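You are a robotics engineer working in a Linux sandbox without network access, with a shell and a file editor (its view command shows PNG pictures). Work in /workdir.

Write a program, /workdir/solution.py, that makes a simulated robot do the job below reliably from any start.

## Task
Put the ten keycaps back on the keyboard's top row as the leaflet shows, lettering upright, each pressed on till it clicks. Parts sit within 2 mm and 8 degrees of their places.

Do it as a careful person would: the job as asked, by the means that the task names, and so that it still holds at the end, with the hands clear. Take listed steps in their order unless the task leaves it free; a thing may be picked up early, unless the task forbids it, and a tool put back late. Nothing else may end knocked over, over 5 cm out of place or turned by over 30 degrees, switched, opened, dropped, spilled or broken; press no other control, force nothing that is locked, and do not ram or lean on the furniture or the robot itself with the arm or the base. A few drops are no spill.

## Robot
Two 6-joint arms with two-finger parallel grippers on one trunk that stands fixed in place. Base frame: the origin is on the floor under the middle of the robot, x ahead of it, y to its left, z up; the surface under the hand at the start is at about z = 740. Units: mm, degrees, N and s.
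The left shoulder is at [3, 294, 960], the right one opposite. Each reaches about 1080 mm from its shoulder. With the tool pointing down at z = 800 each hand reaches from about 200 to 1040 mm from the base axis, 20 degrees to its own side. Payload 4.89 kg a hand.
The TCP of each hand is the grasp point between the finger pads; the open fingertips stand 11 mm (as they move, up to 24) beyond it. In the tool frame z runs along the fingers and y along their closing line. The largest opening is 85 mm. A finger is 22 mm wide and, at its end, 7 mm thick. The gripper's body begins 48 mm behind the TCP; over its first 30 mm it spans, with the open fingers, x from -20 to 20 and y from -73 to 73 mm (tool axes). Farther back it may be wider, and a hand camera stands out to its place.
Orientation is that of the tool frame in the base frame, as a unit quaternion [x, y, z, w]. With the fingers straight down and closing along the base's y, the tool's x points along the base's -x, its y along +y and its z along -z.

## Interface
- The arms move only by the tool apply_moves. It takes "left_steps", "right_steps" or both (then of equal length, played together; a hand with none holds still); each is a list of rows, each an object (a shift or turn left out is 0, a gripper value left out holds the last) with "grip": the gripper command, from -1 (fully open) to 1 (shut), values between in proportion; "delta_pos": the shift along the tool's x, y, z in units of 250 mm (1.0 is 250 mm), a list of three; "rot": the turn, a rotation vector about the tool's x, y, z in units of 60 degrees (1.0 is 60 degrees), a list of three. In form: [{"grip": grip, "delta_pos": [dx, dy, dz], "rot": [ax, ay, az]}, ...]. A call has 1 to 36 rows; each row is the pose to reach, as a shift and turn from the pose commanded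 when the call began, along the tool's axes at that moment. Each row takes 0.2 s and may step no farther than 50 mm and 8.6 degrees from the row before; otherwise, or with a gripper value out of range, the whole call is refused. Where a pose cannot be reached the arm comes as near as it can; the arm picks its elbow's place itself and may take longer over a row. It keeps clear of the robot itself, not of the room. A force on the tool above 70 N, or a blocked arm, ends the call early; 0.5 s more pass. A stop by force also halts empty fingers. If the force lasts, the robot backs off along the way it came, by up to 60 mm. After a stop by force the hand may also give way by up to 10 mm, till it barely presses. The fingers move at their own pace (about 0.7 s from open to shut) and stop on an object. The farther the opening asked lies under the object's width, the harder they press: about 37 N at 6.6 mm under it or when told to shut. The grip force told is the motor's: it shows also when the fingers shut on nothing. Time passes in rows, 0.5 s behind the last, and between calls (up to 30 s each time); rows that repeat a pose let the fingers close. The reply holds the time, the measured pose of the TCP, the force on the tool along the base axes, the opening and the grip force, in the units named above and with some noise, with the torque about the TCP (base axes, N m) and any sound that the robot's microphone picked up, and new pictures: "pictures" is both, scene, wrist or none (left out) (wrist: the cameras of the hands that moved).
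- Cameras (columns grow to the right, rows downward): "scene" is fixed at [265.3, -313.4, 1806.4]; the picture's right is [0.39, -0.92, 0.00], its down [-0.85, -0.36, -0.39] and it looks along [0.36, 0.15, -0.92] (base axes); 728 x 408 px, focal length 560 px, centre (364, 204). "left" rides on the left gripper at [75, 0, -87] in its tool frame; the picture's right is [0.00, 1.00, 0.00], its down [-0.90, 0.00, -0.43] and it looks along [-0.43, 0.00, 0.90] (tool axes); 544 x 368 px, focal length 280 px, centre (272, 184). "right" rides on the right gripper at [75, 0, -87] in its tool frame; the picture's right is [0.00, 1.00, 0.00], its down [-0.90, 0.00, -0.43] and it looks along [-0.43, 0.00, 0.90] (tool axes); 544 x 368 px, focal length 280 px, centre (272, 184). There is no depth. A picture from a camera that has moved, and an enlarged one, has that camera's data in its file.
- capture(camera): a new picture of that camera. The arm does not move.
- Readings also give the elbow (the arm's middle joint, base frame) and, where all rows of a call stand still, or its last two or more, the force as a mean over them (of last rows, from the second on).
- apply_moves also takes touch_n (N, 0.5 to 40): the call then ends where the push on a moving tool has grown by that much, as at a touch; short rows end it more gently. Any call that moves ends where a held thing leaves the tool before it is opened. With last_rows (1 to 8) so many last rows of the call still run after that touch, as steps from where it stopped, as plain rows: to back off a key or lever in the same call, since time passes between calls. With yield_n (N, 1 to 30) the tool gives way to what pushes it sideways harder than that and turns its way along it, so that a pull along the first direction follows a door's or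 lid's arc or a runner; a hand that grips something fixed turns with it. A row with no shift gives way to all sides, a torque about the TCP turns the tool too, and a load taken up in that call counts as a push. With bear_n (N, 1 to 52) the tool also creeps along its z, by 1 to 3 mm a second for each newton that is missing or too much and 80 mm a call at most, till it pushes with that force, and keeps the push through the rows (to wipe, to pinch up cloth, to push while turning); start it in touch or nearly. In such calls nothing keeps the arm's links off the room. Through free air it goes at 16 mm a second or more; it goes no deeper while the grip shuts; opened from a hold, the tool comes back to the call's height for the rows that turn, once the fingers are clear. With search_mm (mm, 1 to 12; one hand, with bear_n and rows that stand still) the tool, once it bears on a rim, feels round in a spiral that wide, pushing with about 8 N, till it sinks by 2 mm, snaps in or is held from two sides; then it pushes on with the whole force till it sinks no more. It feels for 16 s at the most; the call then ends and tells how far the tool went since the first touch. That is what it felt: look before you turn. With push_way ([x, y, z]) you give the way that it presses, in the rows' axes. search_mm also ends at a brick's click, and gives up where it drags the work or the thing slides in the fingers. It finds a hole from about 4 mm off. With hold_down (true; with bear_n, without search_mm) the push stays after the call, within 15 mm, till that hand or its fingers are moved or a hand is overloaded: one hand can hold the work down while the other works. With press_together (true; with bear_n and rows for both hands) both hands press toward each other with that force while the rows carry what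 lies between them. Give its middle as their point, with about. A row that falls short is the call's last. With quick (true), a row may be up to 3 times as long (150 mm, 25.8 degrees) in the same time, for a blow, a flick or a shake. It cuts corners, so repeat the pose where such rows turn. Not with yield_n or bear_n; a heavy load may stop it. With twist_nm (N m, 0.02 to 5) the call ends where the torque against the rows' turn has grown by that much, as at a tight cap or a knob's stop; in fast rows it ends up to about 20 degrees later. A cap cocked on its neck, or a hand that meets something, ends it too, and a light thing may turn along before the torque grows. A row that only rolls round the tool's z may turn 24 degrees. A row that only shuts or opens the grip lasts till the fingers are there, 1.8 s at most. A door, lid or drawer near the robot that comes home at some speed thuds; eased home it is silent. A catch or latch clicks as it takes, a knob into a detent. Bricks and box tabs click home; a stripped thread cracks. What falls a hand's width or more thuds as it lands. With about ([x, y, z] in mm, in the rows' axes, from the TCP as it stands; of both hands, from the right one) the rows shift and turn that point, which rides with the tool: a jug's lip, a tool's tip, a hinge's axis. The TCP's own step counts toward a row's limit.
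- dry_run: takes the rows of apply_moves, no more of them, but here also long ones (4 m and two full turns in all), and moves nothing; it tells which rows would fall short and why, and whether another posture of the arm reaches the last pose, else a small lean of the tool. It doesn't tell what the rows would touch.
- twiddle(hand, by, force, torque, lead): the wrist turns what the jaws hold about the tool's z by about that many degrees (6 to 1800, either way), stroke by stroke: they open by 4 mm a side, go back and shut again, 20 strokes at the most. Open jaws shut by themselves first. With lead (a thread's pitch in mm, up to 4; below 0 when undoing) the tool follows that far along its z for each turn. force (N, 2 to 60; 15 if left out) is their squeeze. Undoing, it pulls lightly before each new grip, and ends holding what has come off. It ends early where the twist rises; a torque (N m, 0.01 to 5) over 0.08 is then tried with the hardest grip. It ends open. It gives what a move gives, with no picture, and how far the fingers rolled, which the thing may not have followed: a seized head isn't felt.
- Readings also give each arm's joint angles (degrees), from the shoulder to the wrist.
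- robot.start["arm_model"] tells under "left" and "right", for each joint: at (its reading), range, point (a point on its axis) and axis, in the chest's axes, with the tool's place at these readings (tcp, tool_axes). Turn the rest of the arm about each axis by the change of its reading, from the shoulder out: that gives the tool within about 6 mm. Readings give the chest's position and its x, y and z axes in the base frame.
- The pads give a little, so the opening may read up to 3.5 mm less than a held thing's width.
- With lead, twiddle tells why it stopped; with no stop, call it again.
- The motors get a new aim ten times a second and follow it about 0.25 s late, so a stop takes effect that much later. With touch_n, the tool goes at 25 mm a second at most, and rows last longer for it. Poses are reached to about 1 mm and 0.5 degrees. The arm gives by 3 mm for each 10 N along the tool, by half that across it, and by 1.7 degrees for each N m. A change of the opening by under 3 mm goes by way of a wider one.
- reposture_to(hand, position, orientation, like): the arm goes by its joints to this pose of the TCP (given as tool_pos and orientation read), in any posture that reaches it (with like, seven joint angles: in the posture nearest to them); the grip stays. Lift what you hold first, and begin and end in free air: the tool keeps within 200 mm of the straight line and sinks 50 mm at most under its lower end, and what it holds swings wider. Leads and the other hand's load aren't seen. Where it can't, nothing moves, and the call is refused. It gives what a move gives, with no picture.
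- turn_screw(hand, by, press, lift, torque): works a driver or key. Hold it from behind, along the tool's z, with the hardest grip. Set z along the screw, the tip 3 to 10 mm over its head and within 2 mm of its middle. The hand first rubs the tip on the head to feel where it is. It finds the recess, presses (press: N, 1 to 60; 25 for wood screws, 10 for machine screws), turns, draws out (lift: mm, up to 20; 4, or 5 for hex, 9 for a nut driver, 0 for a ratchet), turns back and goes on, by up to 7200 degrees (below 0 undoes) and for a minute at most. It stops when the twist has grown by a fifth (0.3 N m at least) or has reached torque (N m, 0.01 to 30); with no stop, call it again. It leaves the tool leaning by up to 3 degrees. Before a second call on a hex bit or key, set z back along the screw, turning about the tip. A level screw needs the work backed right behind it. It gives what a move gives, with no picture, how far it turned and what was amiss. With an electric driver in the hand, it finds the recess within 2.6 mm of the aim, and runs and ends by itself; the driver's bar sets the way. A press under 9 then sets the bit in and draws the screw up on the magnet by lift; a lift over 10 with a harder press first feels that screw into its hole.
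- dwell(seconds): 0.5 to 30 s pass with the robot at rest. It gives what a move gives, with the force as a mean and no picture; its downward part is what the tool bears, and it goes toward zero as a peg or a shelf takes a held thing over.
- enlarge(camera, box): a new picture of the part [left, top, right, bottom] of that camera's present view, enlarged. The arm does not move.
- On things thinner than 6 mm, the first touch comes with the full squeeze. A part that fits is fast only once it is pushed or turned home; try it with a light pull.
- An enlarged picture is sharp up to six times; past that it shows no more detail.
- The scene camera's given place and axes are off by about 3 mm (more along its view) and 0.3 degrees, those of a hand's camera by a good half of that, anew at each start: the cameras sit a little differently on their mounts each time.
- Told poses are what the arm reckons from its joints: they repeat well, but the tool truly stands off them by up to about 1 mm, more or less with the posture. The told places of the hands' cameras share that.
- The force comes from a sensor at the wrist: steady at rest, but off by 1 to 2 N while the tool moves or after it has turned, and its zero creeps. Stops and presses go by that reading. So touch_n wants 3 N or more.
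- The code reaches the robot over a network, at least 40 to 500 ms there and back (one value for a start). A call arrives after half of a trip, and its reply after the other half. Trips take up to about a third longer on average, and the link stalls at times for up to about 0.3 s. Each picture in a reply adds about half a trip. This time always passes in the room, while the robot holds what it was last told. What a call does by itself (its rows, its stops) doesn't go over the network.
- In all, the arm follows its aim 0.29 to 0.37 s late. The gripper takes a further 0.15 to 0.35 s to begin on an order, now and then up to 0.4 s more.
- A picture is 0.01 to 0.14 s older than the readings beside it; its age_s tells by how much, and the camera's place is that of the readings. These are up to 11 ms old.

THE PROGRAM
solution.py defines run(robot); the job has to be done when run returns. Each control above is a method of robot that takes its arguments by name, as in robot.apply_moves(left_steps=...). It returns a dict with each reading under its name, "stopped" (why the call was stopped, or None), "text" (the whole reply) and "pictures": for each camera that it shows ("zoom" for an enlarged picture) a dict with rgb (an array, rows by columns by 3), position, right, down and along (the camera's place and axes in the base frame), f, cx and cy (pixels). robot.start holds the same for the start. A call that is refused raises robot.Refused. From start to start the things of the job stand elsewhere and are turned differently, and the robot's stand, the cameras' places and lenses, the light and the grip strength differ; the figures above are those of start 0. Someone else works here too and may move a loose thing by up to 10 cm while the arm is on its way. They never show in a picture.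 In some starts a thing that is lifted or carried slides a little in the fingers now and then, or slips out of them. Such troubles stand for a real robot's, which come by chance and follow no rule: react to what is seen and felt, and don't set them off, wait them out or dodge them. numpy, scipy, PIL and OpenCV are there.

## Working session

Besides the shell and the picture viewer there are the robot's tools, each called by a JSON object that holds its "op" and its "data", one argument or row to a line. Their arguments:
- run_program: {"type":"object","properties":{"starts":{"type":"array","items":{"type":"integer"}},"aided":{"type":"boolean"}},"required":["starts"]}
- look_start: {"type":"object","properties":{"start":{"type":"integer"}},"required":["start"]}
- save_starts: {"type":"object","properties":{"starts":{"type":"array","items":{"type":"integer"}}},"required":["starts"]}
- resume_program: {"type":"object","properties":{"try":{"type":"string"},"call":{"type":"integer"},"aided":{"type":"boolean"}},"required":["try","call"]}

Start 0 reads:
time_s: 0.0
left_tool_pos: [558.6, 45.0, 1019.0]
left_orientation: [0.0, 1.0, 0.0, 0.0]
left_wrist_force: [0.0, 0.0, 0.0]
left_moment: [0.0, 0.0, 0.0]
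left_finger_gap: 85.1
left_grasp_force: 0.0
left_joint angles: [24.5, 18.0, 0.0, 87.3, 105.3, 90.0, 24.5]
left_elbow: [176.0, 358.9, 1364.0]
right_tool_pos: [627.6, -426.0, 1035.1]
right_orientation: [0.0, 1.0, 0.0, 0.0]
right_wrist_force: [0.0, 0.0, 0.0]
right_moment: [0.0, 0.0, 0.0]
right_finger_gap: 85.1
right_grasp_force: 0.1
right_joint angles: [-14.2, 9.9, 0.0, 95.1, 105.0, 90.0, -14.3]
right_elbow: [132.8, -431.0, 1379.0]
chest position: [-0.1, 0.1, 960.0]
chest axes: [[1.0, 0.0, 0.0], [0.0, 1.0, 0.0], [0.0, 0.0, 1.0]]
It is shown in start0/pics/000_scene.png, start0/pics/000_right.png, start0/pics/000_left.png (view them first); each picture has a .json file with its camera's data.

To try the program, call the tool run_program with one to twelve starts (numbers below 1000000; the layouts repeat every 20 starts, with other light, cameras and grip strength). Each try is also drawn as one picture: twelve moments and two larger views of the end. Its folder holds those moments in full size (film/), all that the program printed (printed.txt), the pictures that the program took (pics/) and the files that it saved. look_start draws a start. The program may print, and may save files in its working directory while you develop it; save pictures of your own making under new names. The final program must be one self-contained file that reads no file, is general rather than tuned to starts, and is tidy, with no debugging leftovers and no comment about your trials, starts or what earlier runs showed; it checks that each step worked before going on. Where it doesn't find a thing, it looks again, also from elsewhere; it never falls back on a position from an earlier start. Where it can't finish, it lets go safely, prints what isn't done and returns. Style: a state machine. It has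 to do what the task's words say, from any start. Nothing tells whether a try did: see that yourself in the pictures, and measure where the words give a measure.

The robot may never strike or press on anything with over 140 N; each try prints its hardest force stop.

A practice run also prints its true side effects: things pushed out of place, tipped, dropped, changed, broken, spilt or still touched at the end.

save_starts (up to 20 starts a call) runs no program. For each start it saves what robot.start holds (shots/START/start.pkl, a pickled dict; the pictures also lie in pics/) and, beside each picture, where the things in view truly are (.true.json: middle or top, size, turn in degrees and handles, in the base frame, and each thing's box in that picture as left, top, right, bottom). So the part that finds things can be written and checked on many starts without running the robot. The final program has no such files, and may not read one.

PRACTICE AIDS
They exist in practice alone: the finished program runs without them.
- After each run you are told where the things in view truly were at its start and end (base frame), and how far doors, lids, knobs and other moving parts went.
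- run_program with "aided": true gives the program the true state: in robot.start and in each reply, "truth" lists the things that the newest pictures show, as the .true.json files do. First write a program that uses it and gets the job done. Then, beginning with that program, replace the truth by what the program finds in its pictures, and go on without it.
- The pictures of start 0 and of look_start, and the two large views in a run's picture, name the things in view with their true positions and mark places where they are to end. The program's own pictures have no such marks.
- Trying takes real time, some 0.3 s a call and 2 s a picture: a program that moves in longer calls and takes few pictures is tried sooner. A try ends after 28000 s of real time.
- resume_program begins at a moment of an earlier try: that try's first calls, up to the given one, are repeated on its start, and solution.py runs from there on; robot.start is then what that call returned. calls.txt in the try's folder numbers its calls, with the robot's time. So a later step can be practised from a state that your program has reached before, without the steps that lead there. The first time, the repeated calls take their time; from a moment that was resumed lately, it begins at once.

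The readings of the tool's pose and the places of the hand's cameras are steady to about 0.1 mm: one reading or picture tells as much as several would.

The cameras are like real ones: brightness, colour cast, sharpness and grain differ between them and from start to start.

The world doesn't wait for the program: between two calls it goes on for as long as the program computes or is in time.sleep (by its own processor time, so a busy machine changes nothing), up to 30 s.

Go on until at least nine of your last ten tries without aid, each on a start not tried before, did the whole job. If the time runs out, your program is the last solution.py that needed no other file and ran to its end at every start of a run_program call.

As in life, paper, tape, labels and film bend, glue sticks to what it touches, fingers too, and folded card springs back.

```bash
cd /workdir; ls -laR . | head -50; cat start0/pics/*.json; nproc; free -g; python3 -c "import numpy, scipy, cv2, PIL; print(numpy.__version__, scipy.__version__, cv2.__version__, PIL.__version__)"; python3 --version
```

```text
.:
total 16
drwxr-xr-x  4 agent agent 4096 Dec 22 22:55 .
drwxr-xr-x 22 root  root  4096 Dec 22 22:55 ..
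drwxr-xr-x  2 agent agent 4096 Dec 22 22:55 pics
drwxr-xr-x  3 agent agent 4096 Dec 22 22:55 start0

./pics:
total 8
drwxr-xr-x 2 agent agent 4096 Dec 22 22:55 .
drwxr-xr-x 4 agent agent 4096 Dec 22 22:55 ..

./start0:
total 12
drwxr-xr-x 3 agent agent 4096 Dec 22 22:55 .
drwxr-xr-x 4 agent agent 4096 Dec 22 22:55 ..
drwxr-xr-x 2 agent agent 4096 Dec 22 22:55 pics

./start0/pics:
total 1032
drwxr-xr-x 2 agent agent   4096 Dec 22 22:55 .
drwxr-xr-x 3 agent agent   4096 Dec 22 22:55 ..
-rw-r--r-- 1 agent agent    191 Jan  1  1970 000_left.json
-rw-r--r-- 1 agent agent 281636 Jan  1  1970 000_left.png
-rw-r--r-- 1 agent agent    194 Jan  1  1970 000_right.json
-rw-r--r-- 1 agent agent 279045 Jan  1  1970 000_right.png
-rw-r--r-- 1 agent agent    197 Jan  1  1970 000_scene.json
-rw-r--r-- 1 agent agent 469196 Jan  1  1970 000_scene.png
{"position": [484.0, 45.4, 1105.9], "right": [0.0014, 1.0, 0.0001], "down": [0.9038, -0.0013, 0.428], "along": [0.428, -0.0004, -0.9038], "f": 279.9, "cx": 272.0, "cy": 184.0, "age_s": 0.033}{"position": [552.7, -425.1, 1123.1], "right": [0.0005, 1.0, 0.0004], "down": [0.9041, -0.0006, 0.4273], "along": [0.4273, 0.0002, -0.9041], "f": 279.9, "cx": 272.0, "cy": 184.0, "age_s": 0.035}{"position": [265.3, -313.4, 1806.4], "right": [0.3931, -0.9195, 0.0], "down": [-0.8474, -0.3623, -0.3881], "along": [0.3568, 0.1526, -0.9216], "f": 560.5, "cx": 364.0, "cy": 204.0, "age_s": 0.066}2
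               total        used        free      shared  buff/cache   available
Mem:               3           0           3           0           0           3
Swap:              0           0           0
2.3.5 1.16.1 4.12.0 12.3.0
Python 3.13.15
```

View /workdir/start0/pics/000_scene.png

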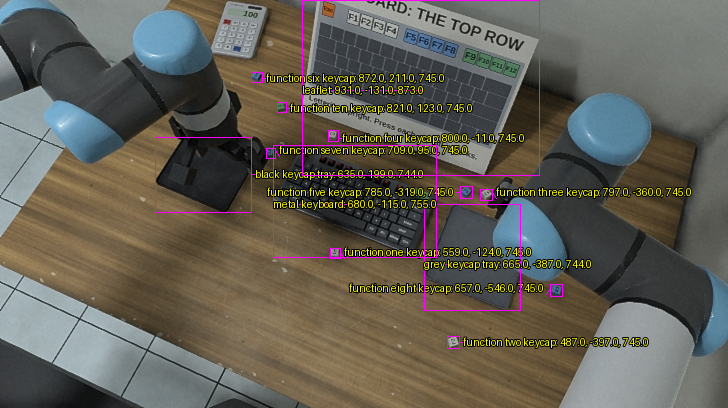

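View /workdir/start0/pics/000_right.png

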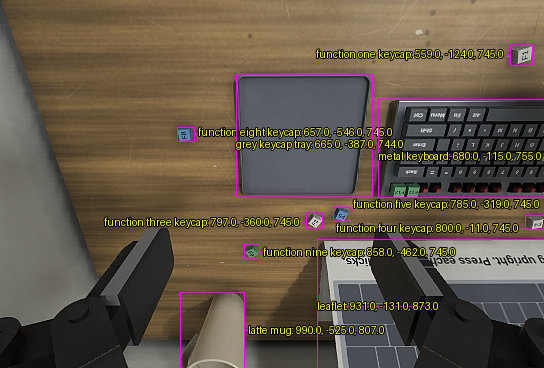

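View /workdir/start0/pics/000_left.png

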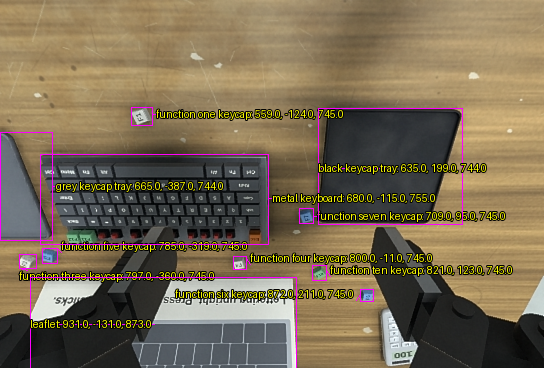

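{"op": "save_starts", "data": {
  "starts": [0,1,2,3,4,5,6,7,8,9,10,11,12,13,14,15,16,17,18,19]
}}

```text
shots/0: start.pkl, pics/000_scene.true.json, pics/000_right.true.json, pics/000_left.true.json
shots/1: start.pkl, pics/000_scene.true.json, pics/000_right.true.json, pics/000_left.true.json
shots/2: start.pkl, pics/000_scene.true.json, pics/000_right.true.json, pics/000_left.true.json
shots/3: start.pkl, pics/000_scene.true.json, pics/000_right.true.json, pics/000_left.true.json
shots/4: start.pkl, pics/000_scene.true.json, pics/000_right.true.json, pics/000_left.true.json
shots/5: start.pkl, pics/000_scene.true.json, pics/000_right.true.json, pics/000_left.true.json
shots/6: start.pkl, pics/000_scene.true.json, pics/000_right.true.json, pics/000_left.true.json
shots/7: start.pkl, pics/000_scene.true.json, pics/000_right.true.json, pics/000_left.true.json
shots/8: start.pkl, pics/000_scene.true.json, pics/000_right.true.json, pics/000_left.true.json
shots/9: start.pkl, pics/000_scene.true.json, pics/000_right.true.json, pics/000_left.true.json
shots/10: start.pkl, pics/000_scene.true.json, pics/000_right.true.json, pics/000_left.true.json
shots/11: start.pkl, pics/000_scene.true.json, pics/000_right.true.json, pics/000_left.true.json
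shots/12: start.pkl, pics/000_scene.true.json, pics/000_right.true.json, pics/000_left.true.json
shots/13: start.pkl, pics/000_scene.true.json, pics/000_right.true.json, pics/000_left.true.json
shots/14: start.pkl, pics/000_scene.true.json, pics/000_right.true.json, pics/000_left.true.json
shots/15: start.pkl, pics/000_scene.true.json, pics/000_right.true.json, pics/000_left.true.json
shots/16: start.pkl, pics/000_scene.true.json, pics/000_right.true.json, pics/000_left.true.json
shots/17: start.pkl, pics/000_scene.true.json, pics/000_right.true.json, pics/000_left.true.json
shots/18: start.pkl, pics/000_scene.true.json, pics/000_right.true.json, pics/000_left.true.json
shots/19: start.pkl, pics/000_scene.true.json, pics/000_right.true.json, pics/000_left.true.json
```

```bash
cd /workdir; ls shots/0 shots/0/pics; cat shots/0/pics/000_scene.true.json; python3 -c "
import pickle
s=pickle.load(open('shots/0/start.pkl','rb'))
for k,v in s.items():
    if k=='pictures':
        for c,p in v.items(): print(c,{a:(b.shape if a=='rgb' else b) for a,b in p.items()})
    else: print(k,':',v)
"
```

```text
shots/0:
pics
start.pkl

shots/0/pics:
000_left.json
000_left.png
000_left.true.json
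000_right.json
000_right.png
000_right.true.json
000_scene.json
000_scene.png
000_scene.true.json
{"time_s": 0.0, "things": [{"name": "function one keycap", "centre": [559.0, -124.0, 745.0], "size": [18.0, 18.0, 10.0], "yaw": -163.0, "tilt": 0, "foot_top_z": [740.0, 750.0], "box": [330, 248, 340, 258]}, {"name": "function two keycap", "centre": [487.0, -397.0, 745.0], "size": [18.0, 18.0, 10.0], "yaw": 40.0, "tilt": 0, "foot_top_z": [740.0, 750.0], "box": [447, 336, 459, 348]}, {"name": "function three keycap", "centre": [797.0, -360.0, 745.0], "size": [18.0, 18.0, 10.0], "yaw": 147.0, "tilt": 0, "foot_top_z": [740.0, 750.0], "box": [480, 189, 492, 200]}, {"name": "function four keycap", "centre": [800.0, -11.0, 745.0], "size": [18.0, 18.0, 10.0], "yaw": -79.0, "tilt": 0, "foot_top_z": [740.0, 750.0], "box": [328, 130, 338, 141]}, {"name": "function five keycap", "centre": [785.0, -319.0, 745.0], "size": [18.0, 18.0, 10.0], "yaw": -109.0, "tilt": 0, "foot_top_z": [740.0, 750.0], "box": [460, 186, 472, 198]}, {"name": "function six keycap", "centre": [872.0, 211.0, 745.0], "size": [18.0, 18.0, 10.0], "yaw": 179.0, "tilt": 0, "foot_top_z": [740.0, 750.0], "box": [251, 72, 262, 82]}, {"name": "function seven keycap", "centre": [709.0, 95.0, 745.0], "size": [18.0, 18.0, 10.0], "yaw": -162.0, "tilt": 0, "foot_top_z": [740.0, 750.0], "box": [266, 148, 275, 158]}, {"name": "function eight keycap", "centre": [657.0, -546.0, 745.0], "size": [18.0, 18.0, 10.0], "yaw": -176.0, "tilt": 0, "foot_top_z": [740.0, 750.0], "box": [550, 284, 562, 296]}, {"name": "function nine keycap", "centre": [858.0, -462.0, 745.0], "size": [18.0, 18.0, 10.0], "yaw": 29.0, "tilt": 0, "foot_top_z": [740.0, 750.0]}, {"name": "function ten keycap", "centre": [821.0, 123.0, 745.0], "size": [18.0, 18.0, 10.0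], "yaw": 125.0, "tilt": 0, "foot_top_z": [740.0, 750.0], "box": [277, 102, 286, 112]}, {"name": "grey keycap tray", "centre": [665.0, -387.0, 744.0], "size": [170.0, 170.0, 9.0], "yaw": -90.0, "tilt": 0, "foot_top_z": [740.0, 749.0], "box": [424, 204, 520, 310]}, {"name": "black keycap tray", "centre": [635.0, 199.0, 744.0], "size": [170.0, 170.0, 9.0], "yaw": -91.0, "tilt": 0, "foot_top_z": [740.0, 749.0], "box": [155, 137, 251, 212]}, {"name": "metal keyboard", "centre": [680.0, -115.0, 755.0], "size": [304.0, 140.0, 30.0], "yaw": -90.0, "tilt": 0, "foot_top_z": [740.0, 770.0], "box": [273, 145, 436, 257]}, {"name": "latte mug", "centre": [990.0, -525.0, 807.0], "size": [120.0, 84.0, 135.0], "yaw": -60.0, "tilt": 0, "foot_top_z": [740.0, 875.0], "handles": [[1018.0, -573.0, 822.0]]}, {"name": "leaflet", "centre": [931.0, -131.0, 873.0], "size": [420.0, 193.0, 265.0], "yaw": -90.0, "tilt": 0, "foot_top_z": [740.0, 1005.0], "box": [302, 0, 539, 175]}]}stopped : None
text : time_s: 0.0
left_tool_pos: [558.6, 45.0, 1019.0]
left_orientation: [0.0, 1.0, 0.0, 0.0]
left_wrist_force: [0.0, 0.0, 0.0]
left_moment: [0.0, 0.0, 0.0]
left_finger_gap: 85.1
left_grasp_force: 0.0
left_joint angles: [24.5, 18.0, 0.0, 87.3, 105.3, 90.0, 24.5]
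left_elbow: [176.0, 358.9, 1364.0]
right_tool_pos: [627.6, -426.0, 1035.1]
right_orientation: [0.0, 1.0, 0.0, 0.0]
right_wrist_force: [0.0, 0.0, 0.0]
right_moment: [0.0, 0.0, 0.0]
right_finger_gap: 85.1
right_grasp_force: 0.1
right_joint angles: [-14.2, 9.9, 0.0, 95.1, 105.0, 90.0, -14.3]
right_elbow: [132.8, -431.0, 1379.0]
chest position: [-0.1, 0.1, 960.0]
chest axes: [[1.0, 0.0, 0.0], [0.0, 1.0, 0.0], [0.0, 0.0, 1.0]]
time_s : 0.0
left_tool_pos : [558.6, 45.0, 1019.0]
left_orientation : [0.0, 1.0, 0.0, 0.0]
left_wrist_force : [0.0, 0.0, 0.0]
left_moment : [0.0, 0.0, 0.0]
left_finger_gap : 85.1
left_grasp_force : 0.0
left_joint angles : [24.5, 18.0, 0.0, 87.3, 105.3, 90.0, 24.5]
left_elbow : [176.0, 358.9, 1364.0]
right_tool_pos : [627.6, -426.0, 1035.1]
right_orientation : [0.0, 1.0, 0.0, 0.0]
right_wrist_force : [0.0, 0.0, 0.0]
right_moment : [0.0, 0.0, 0.0]
right_finger_gap : 85.1
right_grasp_force : 0.1
right_joint angles : [-14.2, 9.9, 0.0, 95.1, 105.0, 90.0, -14.3]
right_elbow : [132.8, -431.0, 1379.0]
chest position : [-0.1, 0.1, 960.0]
chest axes : [[1.0, 0.0, 0.0], [0.0, 1.0, 0.0], [0.0, 0.0, 1.0]]
scene {'position': array([ 265.3, -313.4, 1806.4]), 'right': array([ 0.3931, -0.9195,  0.    ]), 'down': array([-0.8474, -0.3623, -0.3881]), 'along': array([ 0.3568,  0.1526, -0.9216]), 'f': 560.5, 'cx': 364.0, 'cy': 204.0, 'age_s': 0.066, 'rgb': (408, 728, 3)}
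right {'position': array([ 552.7, -425.1, 1123.1]), 'right': array([5.e-04, 1.e+00, 4.e-04]), 'down': array([ 9.041e-01, -6.000e-04,  4.273e-01]), 'along': array([ 4.273e-01,  2.000e-04, -9.041e-01]), 'f': 279.9, 'cx': 272.0, 'cy': 184.0, 'age_s': 0.035, 'rgb': (368, 544, 3)}
left {'position': array([ 484. ,   45.4, 1105.9]), 'right': array([1.4e-03, 1.0e+00, 1.0e-04]), 'down': array([ 0.9038, -0.0013,  0.428 ]), 'along': array([ 4.280e-01, -4.000e-04, -9.038e-01]), 'f': 279.9, 'cx': 272.0, 'cy': 184.0, 'age_s': 0.033, 'rgb': (368, 544, 3)}
arm_model : {'left': {'at': [24.55, 17.99, 0.0, 87.28, 105.31, 90.0, 24.52], 'range': [[-170.0, 170.0], [-95.0, 112.0], [0.0, 0.0], [2.0, 164.0], [-66.0, 273.0], [-170.0, 170.0], [-175.0, 175.0]], 'point': [[60.0, 420.0, 0.0], [2.7, 294.5, 0.0], [2.7, 294.5, 0.0], [176.5, 359.1, 404.2], [520.5, 202.0, 301.0], [467.7, 86.5, 301.0], [558.7, 44.9, 201.0]], 'axis': [[0.0, 0.0, -1.0], [0.4154, 0.9096, 0.0], [0.0, 0.0, 0.0], [0.4154, 0.9096, 0.0], [-0.4154, -0.9096, 0.0], [0.9096, -0.4154, 0.0006], [-0.0005, 0.0003, 1.0]], 'slides': [False, False, False, False, False, False, False], 'tcp': [558.8, 44.9, 59.0], 'tool_axes': [[-1.0, 0.0004, -0.0005], [0.0004, 1.0, -0.0003], [0.0005, -0.0003, -1.0]]}, 'right': {'at': [-14.25, 9.9, 0.0, 95.12, 105.0, 90.0, -14.25], 'range': [[-170.0, 170.0], [-95.0, 112.0], [0.0, 0.0], [2.0, 164.0], [-66.0, 273.0], [-170.0, 170.0], [-175.0, 175.0]], 'point': [[60.0, -420.0, 0.0], [94.0, -286.2, 0.0], [94.0, -286.2, 0.0], [132.5, -431.2, 418.7], [499.5, -524.4, 317.1], [530.8, -401.3, 317.1], [627.7, -425.9, 217.1]], 'axis': [[0.0, 0.0, 1.0], [0.2461, 0.9692, 0.0], [0.0, 0.0, 0.0], [0.2461, 0.9692, 0.0], [-0.2461, -0.9692, 0.0], [-0.9692, 0.2461, 0.0003], [-0.0003, 0.0001, -1.0]], 'slides': [False, False, False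, False, False, False, False], 'tcp': [627.6, -425.8, 75.0], 'tool_axes': [[-1.0, -0.0001, 0.0003], [-0.0001, 1.0, 0.0001], [-0.0003, 0.0001, -1.0]]}}
```

```bash
cd /workdir; mkdir -p v; python3 -c "
from PIL import Image
for g in range(4):
    im=Image.new('RGB',(728*2,408*3))
    for i in range(5):
        im.paste(Image.open(f'shots/{g*5+i}/pics/000_scene.png'),((i%2)*728,(i//2)*408))
    im.save(f'v/scenes{g}.png')
"
```

```text
(no output)
```

View /workdir/v/scenes0.png

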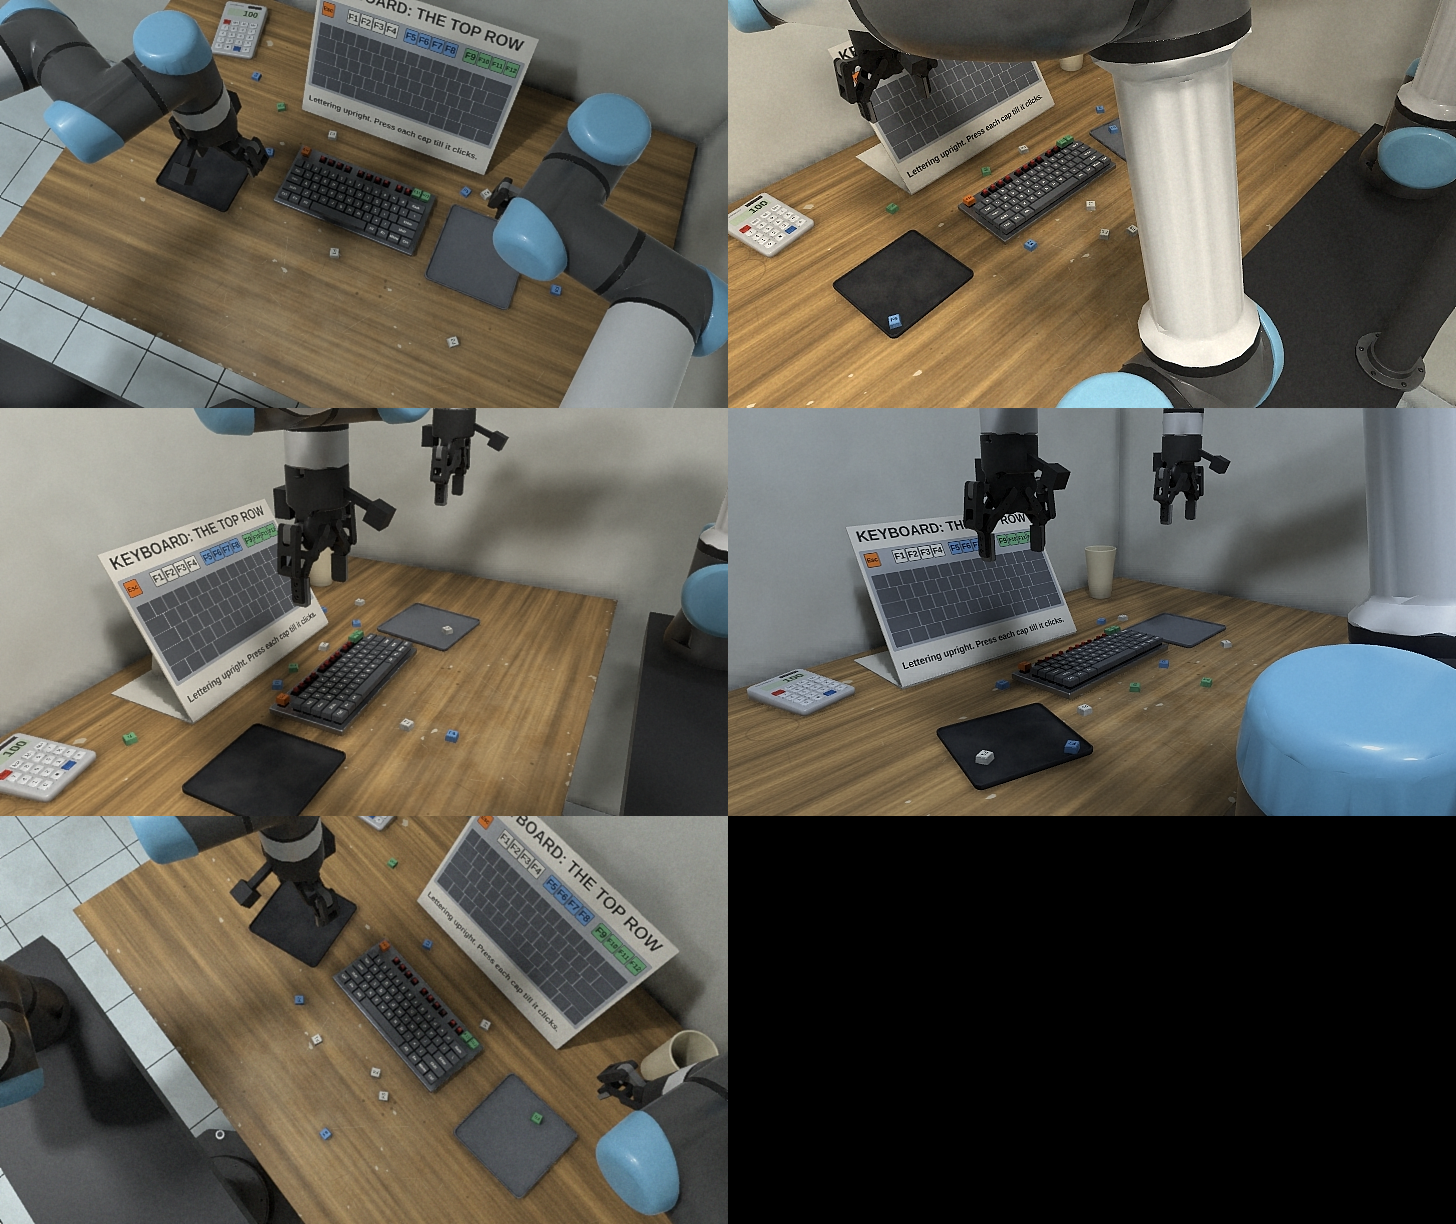

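View /workdir/v/scenes1.png

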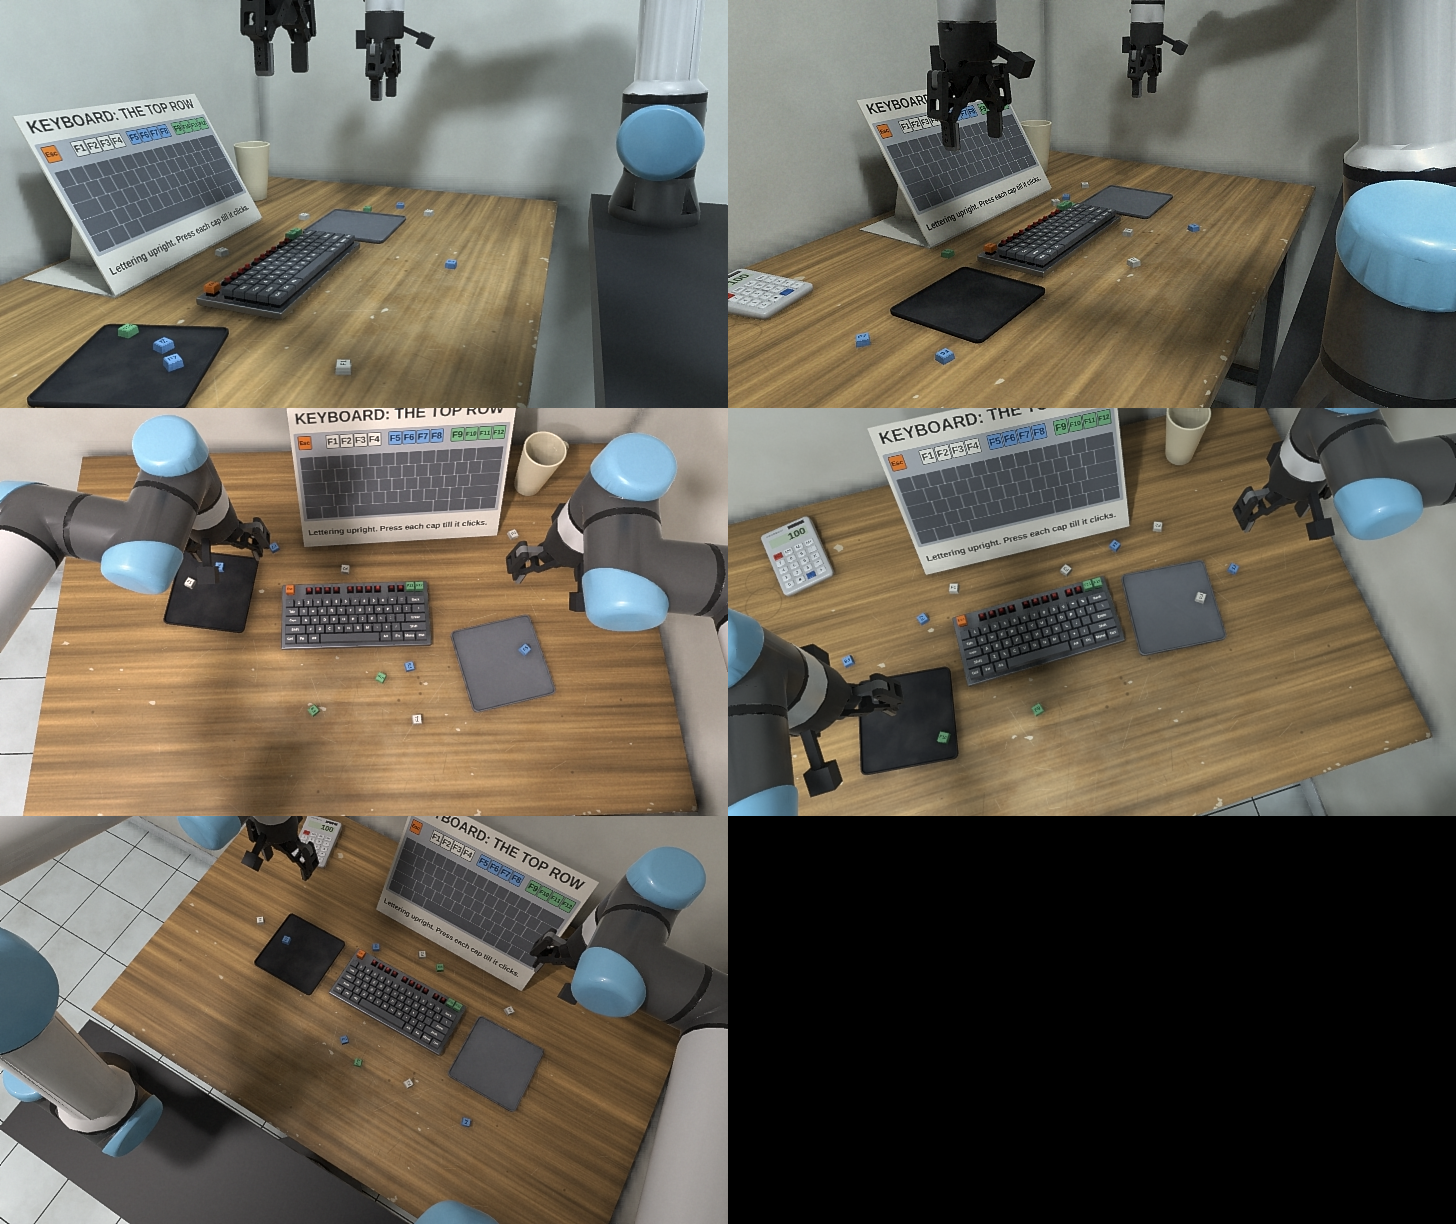

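View /workdir/v/scenes2.png

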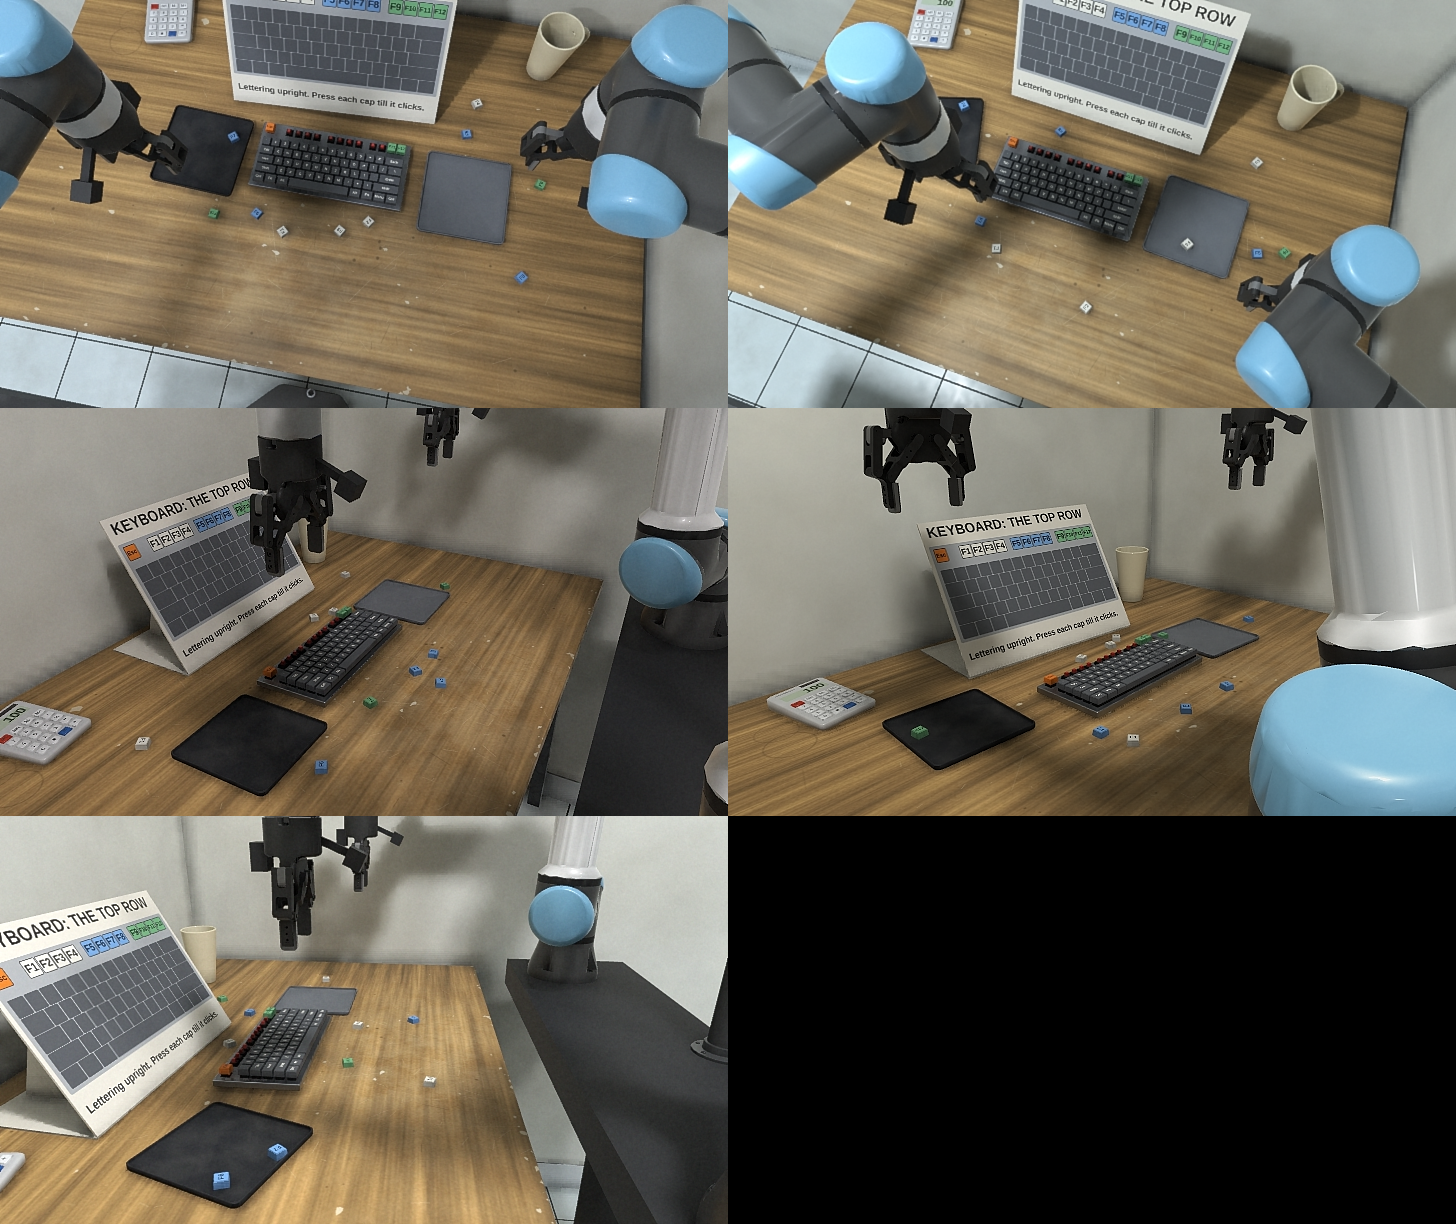

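View /workdir/v/scenes3.png

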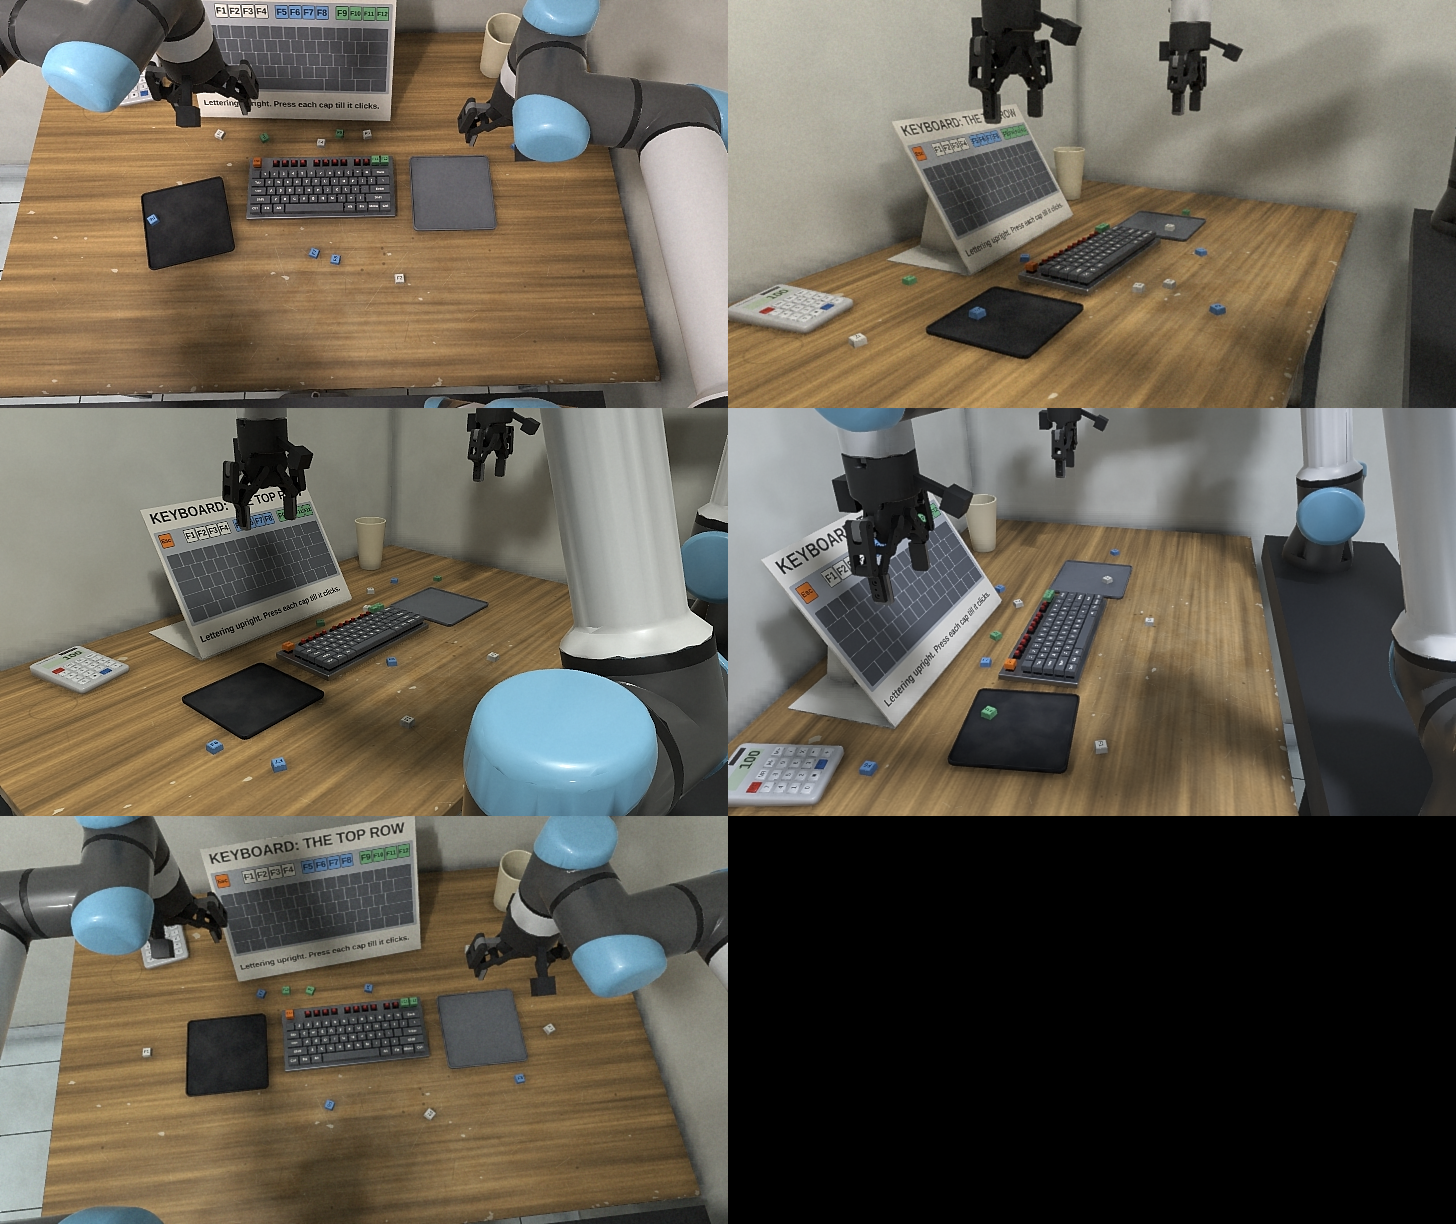

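```bash
cd /workdir; python3 -c "
import json,pickle
for s in range(20):
    t=json.load(open(f'shots/{s}/pics/000_scene.true.json'))['things']
    st=pickle.load(open(f'shots/{s}/start.pkl','rb'))
    print('==',s,st['left_tool_pos'],st['right_tool_pos'],st['chest position'],st['pictures']['scene']['position'],st['pictures']['scene']['f'],st['pictures']['left']['f'])
    print('  ',' '.join('%s(%d,%d,%d|%d|%s)'%(x['name'].split()[1],*x['centre'],x['yaw'],x['tilt']) for x in t if x['name'].endswith('keycap')))
    print('  ',' '.join('%s(%d,%d,%d|%d|%s)'%(x['name'],*x['centre'],x['yaw'],'x'.join(str(int(a)) for a in x['size'])) for x in t if not x['name'].endswith('keycap')))
"
```

```text
== 0 [558.6, 45.0, 1019.0] [627.6, -426.0, 1035.1] [-0.1, 0.1, 960.0] [ 265.3 -313.4 1806.4] 560.5 279.9
   one(559,-124,745|-163|0) two(487,-397,745|40|0) three(797,-360,745|147|0) four(800,-11,745|-79|0) five(785,-319,745|-109|0) six(872,211,745|179|0) seven(709,95,745|-162|0) eight(657,-546,745|-176|0) nine(858,-462,745|29|0) ten(821,123,745|125|0)
   grey keycap tray(665,-387,744|-90|170x170x9) black keycap tray(635,199,744|-91|170x170x9) metal keyboard(680,-115,755|-90|304x140x30) latte mug(990,-525,807|-60|120x84x135) leaflet(931,-131,873|-90|420x193x265)
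== 1 [637.8, 253.9, 1018.6] [531.8, -178.1, 1048.5] [0.2, 0.0, 959.9] [ -73.7  586.7 1477.3] 560.5 279.9
   one(398,45,745|32|0) two(469,6,745|-45|0) three(367,3,745|-3|0) four(697,-25,745|74|0) five(681,-254,745|-34|0) six(509,414,749|-116|0) seven(477,156,745|7|0) eight(601,-209,749|-115|0) nine(698,77,745|152|0) ten(742,272,745|-80|0)
   black keycap tray(574,356,744|-86|170x170x9) grey keycap tray(542,-237,744|-99|170x170x9) metal keyboard(580,35,755|-90|304x140x30) leaflet(859,19,873|-87|420x193x265) calculator(870,455,750|-78|100x145x20)
== 2 [552.4, 91.4, 1017.8] [535.9, -335.8, 1048.5] [-0.1, 0.1, 960.0] [ 201.1  653.1 1280.7] 560.5 279.9
   one(482,-35,745|171|0) two(778,-436,745|84|0) three(538,-379,749|55|0) four(738,-203,745|99|0) five(835,-356,745|67|0) six(409,-40,745|-177|0) seven(737,-40,745|-62|0) eight(730,-328,745|-53|0) nine(745,-103,745|34|0) ten(849,192,745|157|0)
   black keycap tray(615,157,744|-90|170x170x9) grey keycap tray(584,-393,744|-99|170x170x9) metal keyboard(630,-115,755|-90|304x140x30) leaflet(886,-95,873|-91|420x193x265)
== 3 [571.3, 186.1, 1006.5] [567.7, -247.2, 1009.4] [-0.1, 0.0, 960.0] [   2.5  711.4 1141.6] 560.5 279.9
   one(524,296,749|109|0) two(516,102,745|78|0) three(758,-328,745|178|0) four(482,-317,745|-37|0) five(781,-275,745|18|0) six(688,118,745|87|0) seven(452,204,749|27|0) eight(523,-140,745|-64|0) nine(419,-114,745|-165|0) ten(504,-18,745|120|0)
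   black keycap tray(533,239,744|-109|170x170x9) grey keycap tray(615,-337,744|-90|170x170x9) metal keyboard(630,-65,755|-90|304x140x30) leaflet(891,18,873|-95|420x193x265)
== 4 [539.7, 152.8, 1078.1] [676.6, -376.9, 1072.1] [0.1, -0.0, 960.0] [ 341.8 -221.4 1813.5] 560.5 279.9
   one(457,55,745|79|0) two(735,-133,745|22|0) three(487,-114,745|44|0) four(504,-69,745|124|0) five(761,71,745|-155|0) six(663,259,749|-81|0) seven(480,142,745|52|0) eight(357,-99,745|3|0) nine(683,-329,749|108|0) ten(829,265,745|101|0)
   grey keycap tray(633,-325,744|-86|170x170x9) black keycap tray(598,283,744|-71|170x170x9) latte mug(940,-425,807|-60|120x84x135) metal keyboard(630,-15,755|-90|304x140x30)
== 5 [557.6, 58.1, 1079.9] [566.5, -367.6, 1012.8] [0.0, 0.1, 960.1] [ 212.4  694.3 1100. ] 560.5 279.9
   one(436,167,745|-70|0) two(495,-472,745|-9|0) three(786,-105,745|-107|0) four(743,-353,745|85|0) five(571,-507,745|-169|0) six(661,204,749|-14|0) seven(624,232,749|-121|0) eight(385,-189,745|-2|0) nine(633,-454,745|10|0) ten(728,190,749|88|0)
   grey keycap tray(615,-337,744|-90|170x170x9) metal keyboard(630,-65,755|-90|304x140x30) black keycap tray(666,241,744|-73|170x170x9) latte mug(940,-475,807|-60|120x84x135)
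== 6 [598.2, 293.5, 999.0] [608.6, -335.7, 987.4] [-0.1, -0.0, 959.9] [  98.6  900.9 1168.6] 560.5 279.9
   one(452,63,745|-27|0) two(742,-149,745|-38|0) three(746,-298,745|127|0) four(518,-59,745|-174|0) five(411,-147,745|145|0) six(550,437,745|79|0) seven(672,461,745|-129|0) eight(739,-192,745|27|0) nine(698,-145,745|-21|0) ten(764,191,745|-174|0)
   black keycap tray(615,307,744|-90|170x170x9) grey keycap tray(601,-238,744|-89|170x170x9) metal keyboard(630,35,755|-90|304x140x30) latte mug(940,-375,807|-60|120x84x135) calculator(920,455,750|-78|100x145x20)
== 7 [651.6, 135.7, 1011.7] [584.1, -362.6, 1048.9] [0.1, 0.1, 959.8] [ 269.2  -76.4 1805.9] 541.5 279.9
   one(711,282,749|-116|0) two(734,-45,745|82|0) three(807,-413,745|-67|0) four(413,-179,745|3|0) five(546,-405,749|-50|0) six(746,222,749|-6|0) seven(790,108,745|122|0) eight(519,-171,745|12|0) nine(436,22,745|38|0) ten(498,-112,745|62|0)
   black keycap tray(695,236,744|-99|170x170x9) grey keycap tray(522,-357,744|-78|170x170x9) metal keyboard(630,-65,755|-90|304x140x30) leaflet(894,-164,873|-88|420x193x265) latte mug(940,-475,807|-60|120x84x135) calculator(920,355,750|-78|100x145x20)
== 8 [568.9, 279.0, 1085.4] [714.9, -360.9, 997.8] [-0.1, 0.1, 960.0] [ 373.7   39.8 1752.3] 560.5 279.9
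   one(862,172,745|-107|0) two(875,-256,745|65|0) three(835,-50,745|35|0) four(702,-283,749|144|0) five(742,-369,745|134|0) six(774,392,745|102|0) seven(817,242,745|20|0) eight(859,-159,745|-54|0) nine(583,76,745|-75|0) ten(583,248,749|-120|0)
   grey keycap tray(701,-226,744|-95|170x170x9) black keycap tray(635,306,744|-97|170x170x9) latte mug(1040,-375,807|-60|120x84x135) metal keyboard(730,35,755|-90|304x140x30)
== 9 [627.0, 287.0, 1003.1] [651.9, -280.6, 1052.7] [0.0, -0.0, 960.0] [ 203.1 -146.4 1771.6] 452.7 279.9
   one(591,396,745|40|0) two(719,-8,745|35|0) three(418,-138,745|62|0) four(697,-259,745|55|0) five(408,-289,745|14|0) six(677,102,745|-148|0) seven(577,305,749|9|0) eight(430,42,745|-41|0) nine(711,-63,745|124|0) ten(400,-13,745|16|0)
   black keycap tray(565,257,744|-90|170x170x9) grey keycap tray(565,-287,744|-90|170x170x9) latte mug(890,-425,807|-60|120x84x135) calculator(870,405,750|-78|100x145x20) leaflet(861,-56,873|-92|420x193x265) metal keyboard(580,-15,755|-90|304x140x30)
== 10 [525.0, 197.1, 1059.7] [620.6, -375.4, 1057.6] [-0.0, -0.1, 960.2] [ 312.1 -148.  1724.4] 525.8 279.9
   one(531,49,745|48|0) two(580,-110,745|146|0) three(552,-58,745|62|0) four(873,-287,745|-148|0) five(800,-274,745|18|0) six(558,107,745|-117|0) seven(706,192,749|-50|0) eight(526,-411,745|-39|0) nine(717,-431,745|-18|0) ten(542,190,745|84|0)
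   grey keycap tray(665,-287,744|-90|170x170x9) black keycap tray(669,248,744|-93|170x170x9) metal keyboard(680,-15,755|-90|304x140x30) latte mug(990,-425,807|-60|120x84x135)
== 11 [559.3, -25.5, 1085.6] [557.2, -514.3, 992.1] [-0.2, -0.1, 960.0] [ 347.3 -303.4 1788.8] 560.5 279.9
   one(567,-30,745|109|0) two(516,-230,745|-23|0) three(907,-464,745|-29|0) four(693,-376,749|149|0) five(719,-508,745|-72|0) six(836,154,749|-133|0) seven(610,22,745|178|0) eight(847,-60,745|62|0) nine(738,-557,745|149|0) ten(680,224,749|-124|0)
   grey keycap tray(738,-382,744|-92|170x170x9) metal keyboard(730,-115,755|-90|304x140x30) black keycap tray(763,179,744|-73|170x170x9)
== 12 [550.4, 106.9, 1034.4] [587.4, -495.3, 1048.3] [-0.0, 0.1, 960.1] [ 156.2  661.7 1298.2] 560.5 279.9
   one(752,241,745|120|0) two(747,-221,745|138|0) three(724,-265,745|-91|0) four(804,-453,745|72|0) five(468,-203,745|-169|0) six(492,158,745|-59|0) seven(420,-118,745|116|0) eight(474,-132,745|55|0) nine(560,-506,745|58|0) ten(502,-10,745|-20|0)
   black keycap tray(615,157,744|-90|170x170x9) grey keycap tray(615,-387,744|-90|170x170x9) metal keyboard(630,-115,755|-90|304x140x30) latte mug(940,-525,807|-60|120x84x135)
== 13 [656.2, 310.1, 1080.4] [495.5, -261.5, 1077.1] [-0.0, -0.2, 959.9] [  -8.8  711.5 1164.4] 560.5 279.9
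   one(427,152,745|-140|0) two(692,-19,745|108|0) three(697,-112,745|-14|0) four(715,-152,745|-137|0) five(419,-97,745|-19|0) six(424,21,745|40|0) seven(477,166,745|1|0) eight(565,-455,745|159|0) nine(642,-219,749|-5|0) ten(668,349,749|94|0)
   black keycap tray(651,293,744|-94|170x170x9) grey keycap tray(580,-286,744|-96|170x170x9) calculator(870,405,750|-78|100x145x20) metal keyboard(580,-15,755|-90|304x140x30)
== 14 [553.1, 93.6, 989.4] [525.4, -447.7, 991.5] [0.0, -0.1, 960.0] [ 384.9  806.1 1144. ] 533.7 279.9
   one(361,38,745|77|0) two(728,-75,745|51|0) three(622,-500,745|100|0) four(503,-190,745|77|0) five(742,-238,745|-16|0) six(602,315,749|-70|0) seven(552,254,749|54|0) eight(392,-234,745|-48|0) nine(832,-320,745|-130|0) ten(500,-17,745|105|0)
   grey keycap tray(615,-337,744|-90|170x170x9) metal keyboard(630,-65,755|-90|304x140x30) black keycap tray(623,246,744|-109|170x170x9) leaflet(875,24,873|-95|420x193x265) latte mug(940,-475,807|-60|120x84x135)
== 15 [555.7, 72.6, 1089.2] [525.4, -365.6, 1036.0] [-0.1, -0.2, 960.1] [  99.4 -135.3 1778. ] 541.0 279.9
   one(713,157,745|-27|0) two(382,-219,745|-87|0) three(707,-164,745|-79|0) four(687,-63,745|-96|0) five(672,-487,745|42|0) six(514,275,749|126|0) seven(438,-52,745|-22|0) eight(423,-94,745|-12|0) nine(710,-104,745|-97|0) ten(703,60,745|-149|0)
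   grey keycap tray(565,-337,744|-90|170x170x9) metal keyboard(580,-65,755|-90|304x140x30) black keycap tray(509,207,744|-76|170x170x9) leaflet(847,-10,873|-93|420x193x265) latte mug(890,-475,807|-60|120x84x135)
== 16 [650.8, 209.8, 1043.9] [563.7, -206.5, 1023.3] [-0.2, -0.0, 960.1] [ 199.7  803.1 1112.7] 560.5 279.9
   one(807,368,745|167|0) two(552,20,745|-172|0) three(513,-20,745|86|0) four(630,-313,749|-87|0) five(520,-201,745|61|0) six(413,35,745|-121|0) seven(716,231,749|86|0) eight(799,-2,745|29|0) nine(647,-464,745|-173|0) ten(907,184,745|-93|0)
   black keycap tray(671,216,744|-86|170x170x9) grey keycap tray(660,-333,744|-87|170x170x9) metal keyboard(680,-65,755|-90|304x140x30) leaflet(952,-90,873|-84|420x193x265)
== 17 [645.7, 178.4, 1025.3] [545.5, -344.5, 1046.4] [-0.0, 0.0, 959.8] [ -46.2  742.5 1222. ] 560.5 279.9
   one(379,149,745|-86|0) two(800,-257,745|-131|0) three(389,-132,745|-90|0) four(729,-162,745|109|0) five(802,-356,745|27|0) six(548,381,745|-89|0) seven(448,347,745|64|0) eight(521,9,745|-130|0) nine(727,-444,745|9|0) ten(751,-32,745|-130|0)
   black keycap tray(615,257,744|-90|170x170x9) grey keycap tray(615,-287,744|-90|170x170x9) metal keyboard(630,-15,755|-90|304x140x30) leaflet(893,25,873|-90|420x193x265)
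== 18 [681.5, 267.5, 1019.4] [640.5, -397.4, 984.5] [0.1, -0.1, 960.2] [ 350.6  797.  1303.3] 543.1 279.9
   one(448,216,745|109|0) two(414,-154,745|93|0) three(528,-322,749|145|0) four(699,-179,745|43|0) five(761,-238,745|-22|0) six(757,319,745|-1|0) seven(688,45,745|-171|0) eight(537,-493,745|138|0) nine(701,-45,745|151|0) ten(632,179,749|-17|0)
   grey keycap tray(565,-330,744|-91|170x170x9) black keycap tray(578,199,744|-85|170x170x9) latte mug(890,-475,807|-60|120x84x135) calculator(870,355,750|-78|100x145x20) leaflet(846,20,873|-93|420x193x265) metal keyboard(580,-65,755|-90|304x140x30)
== 19 [636.8, 289.5, 1085.9] [521.9, -204.5, 1092.2] [-0.1, 0.1, 959.9] [ 155.3   57.6 1806.7] 533.2 279.9
   one(587,475,745|-92|0) two(391,-98,745|135|0) three(546,-383,745|-155|0) four(760,-248,745|-9|0) five(686,-7,745|-18|0) six(432,101,745|153|0) seven(699,230,745|-24|0) eight(444,-295,745|-83|0) nine(694,122,745|-115|0) ten(700,175,745|-94|0)
   black keycap tray(565,307,744|-90|170x170x9) grey keycap tray(565,-237,744|-90|170x170x9) leaflet(850,80,873|-85|420x193x265) metal keyboard(580,35,755|-90|304x140x30) calculator(870,455,750|-78|100x145x20)
```

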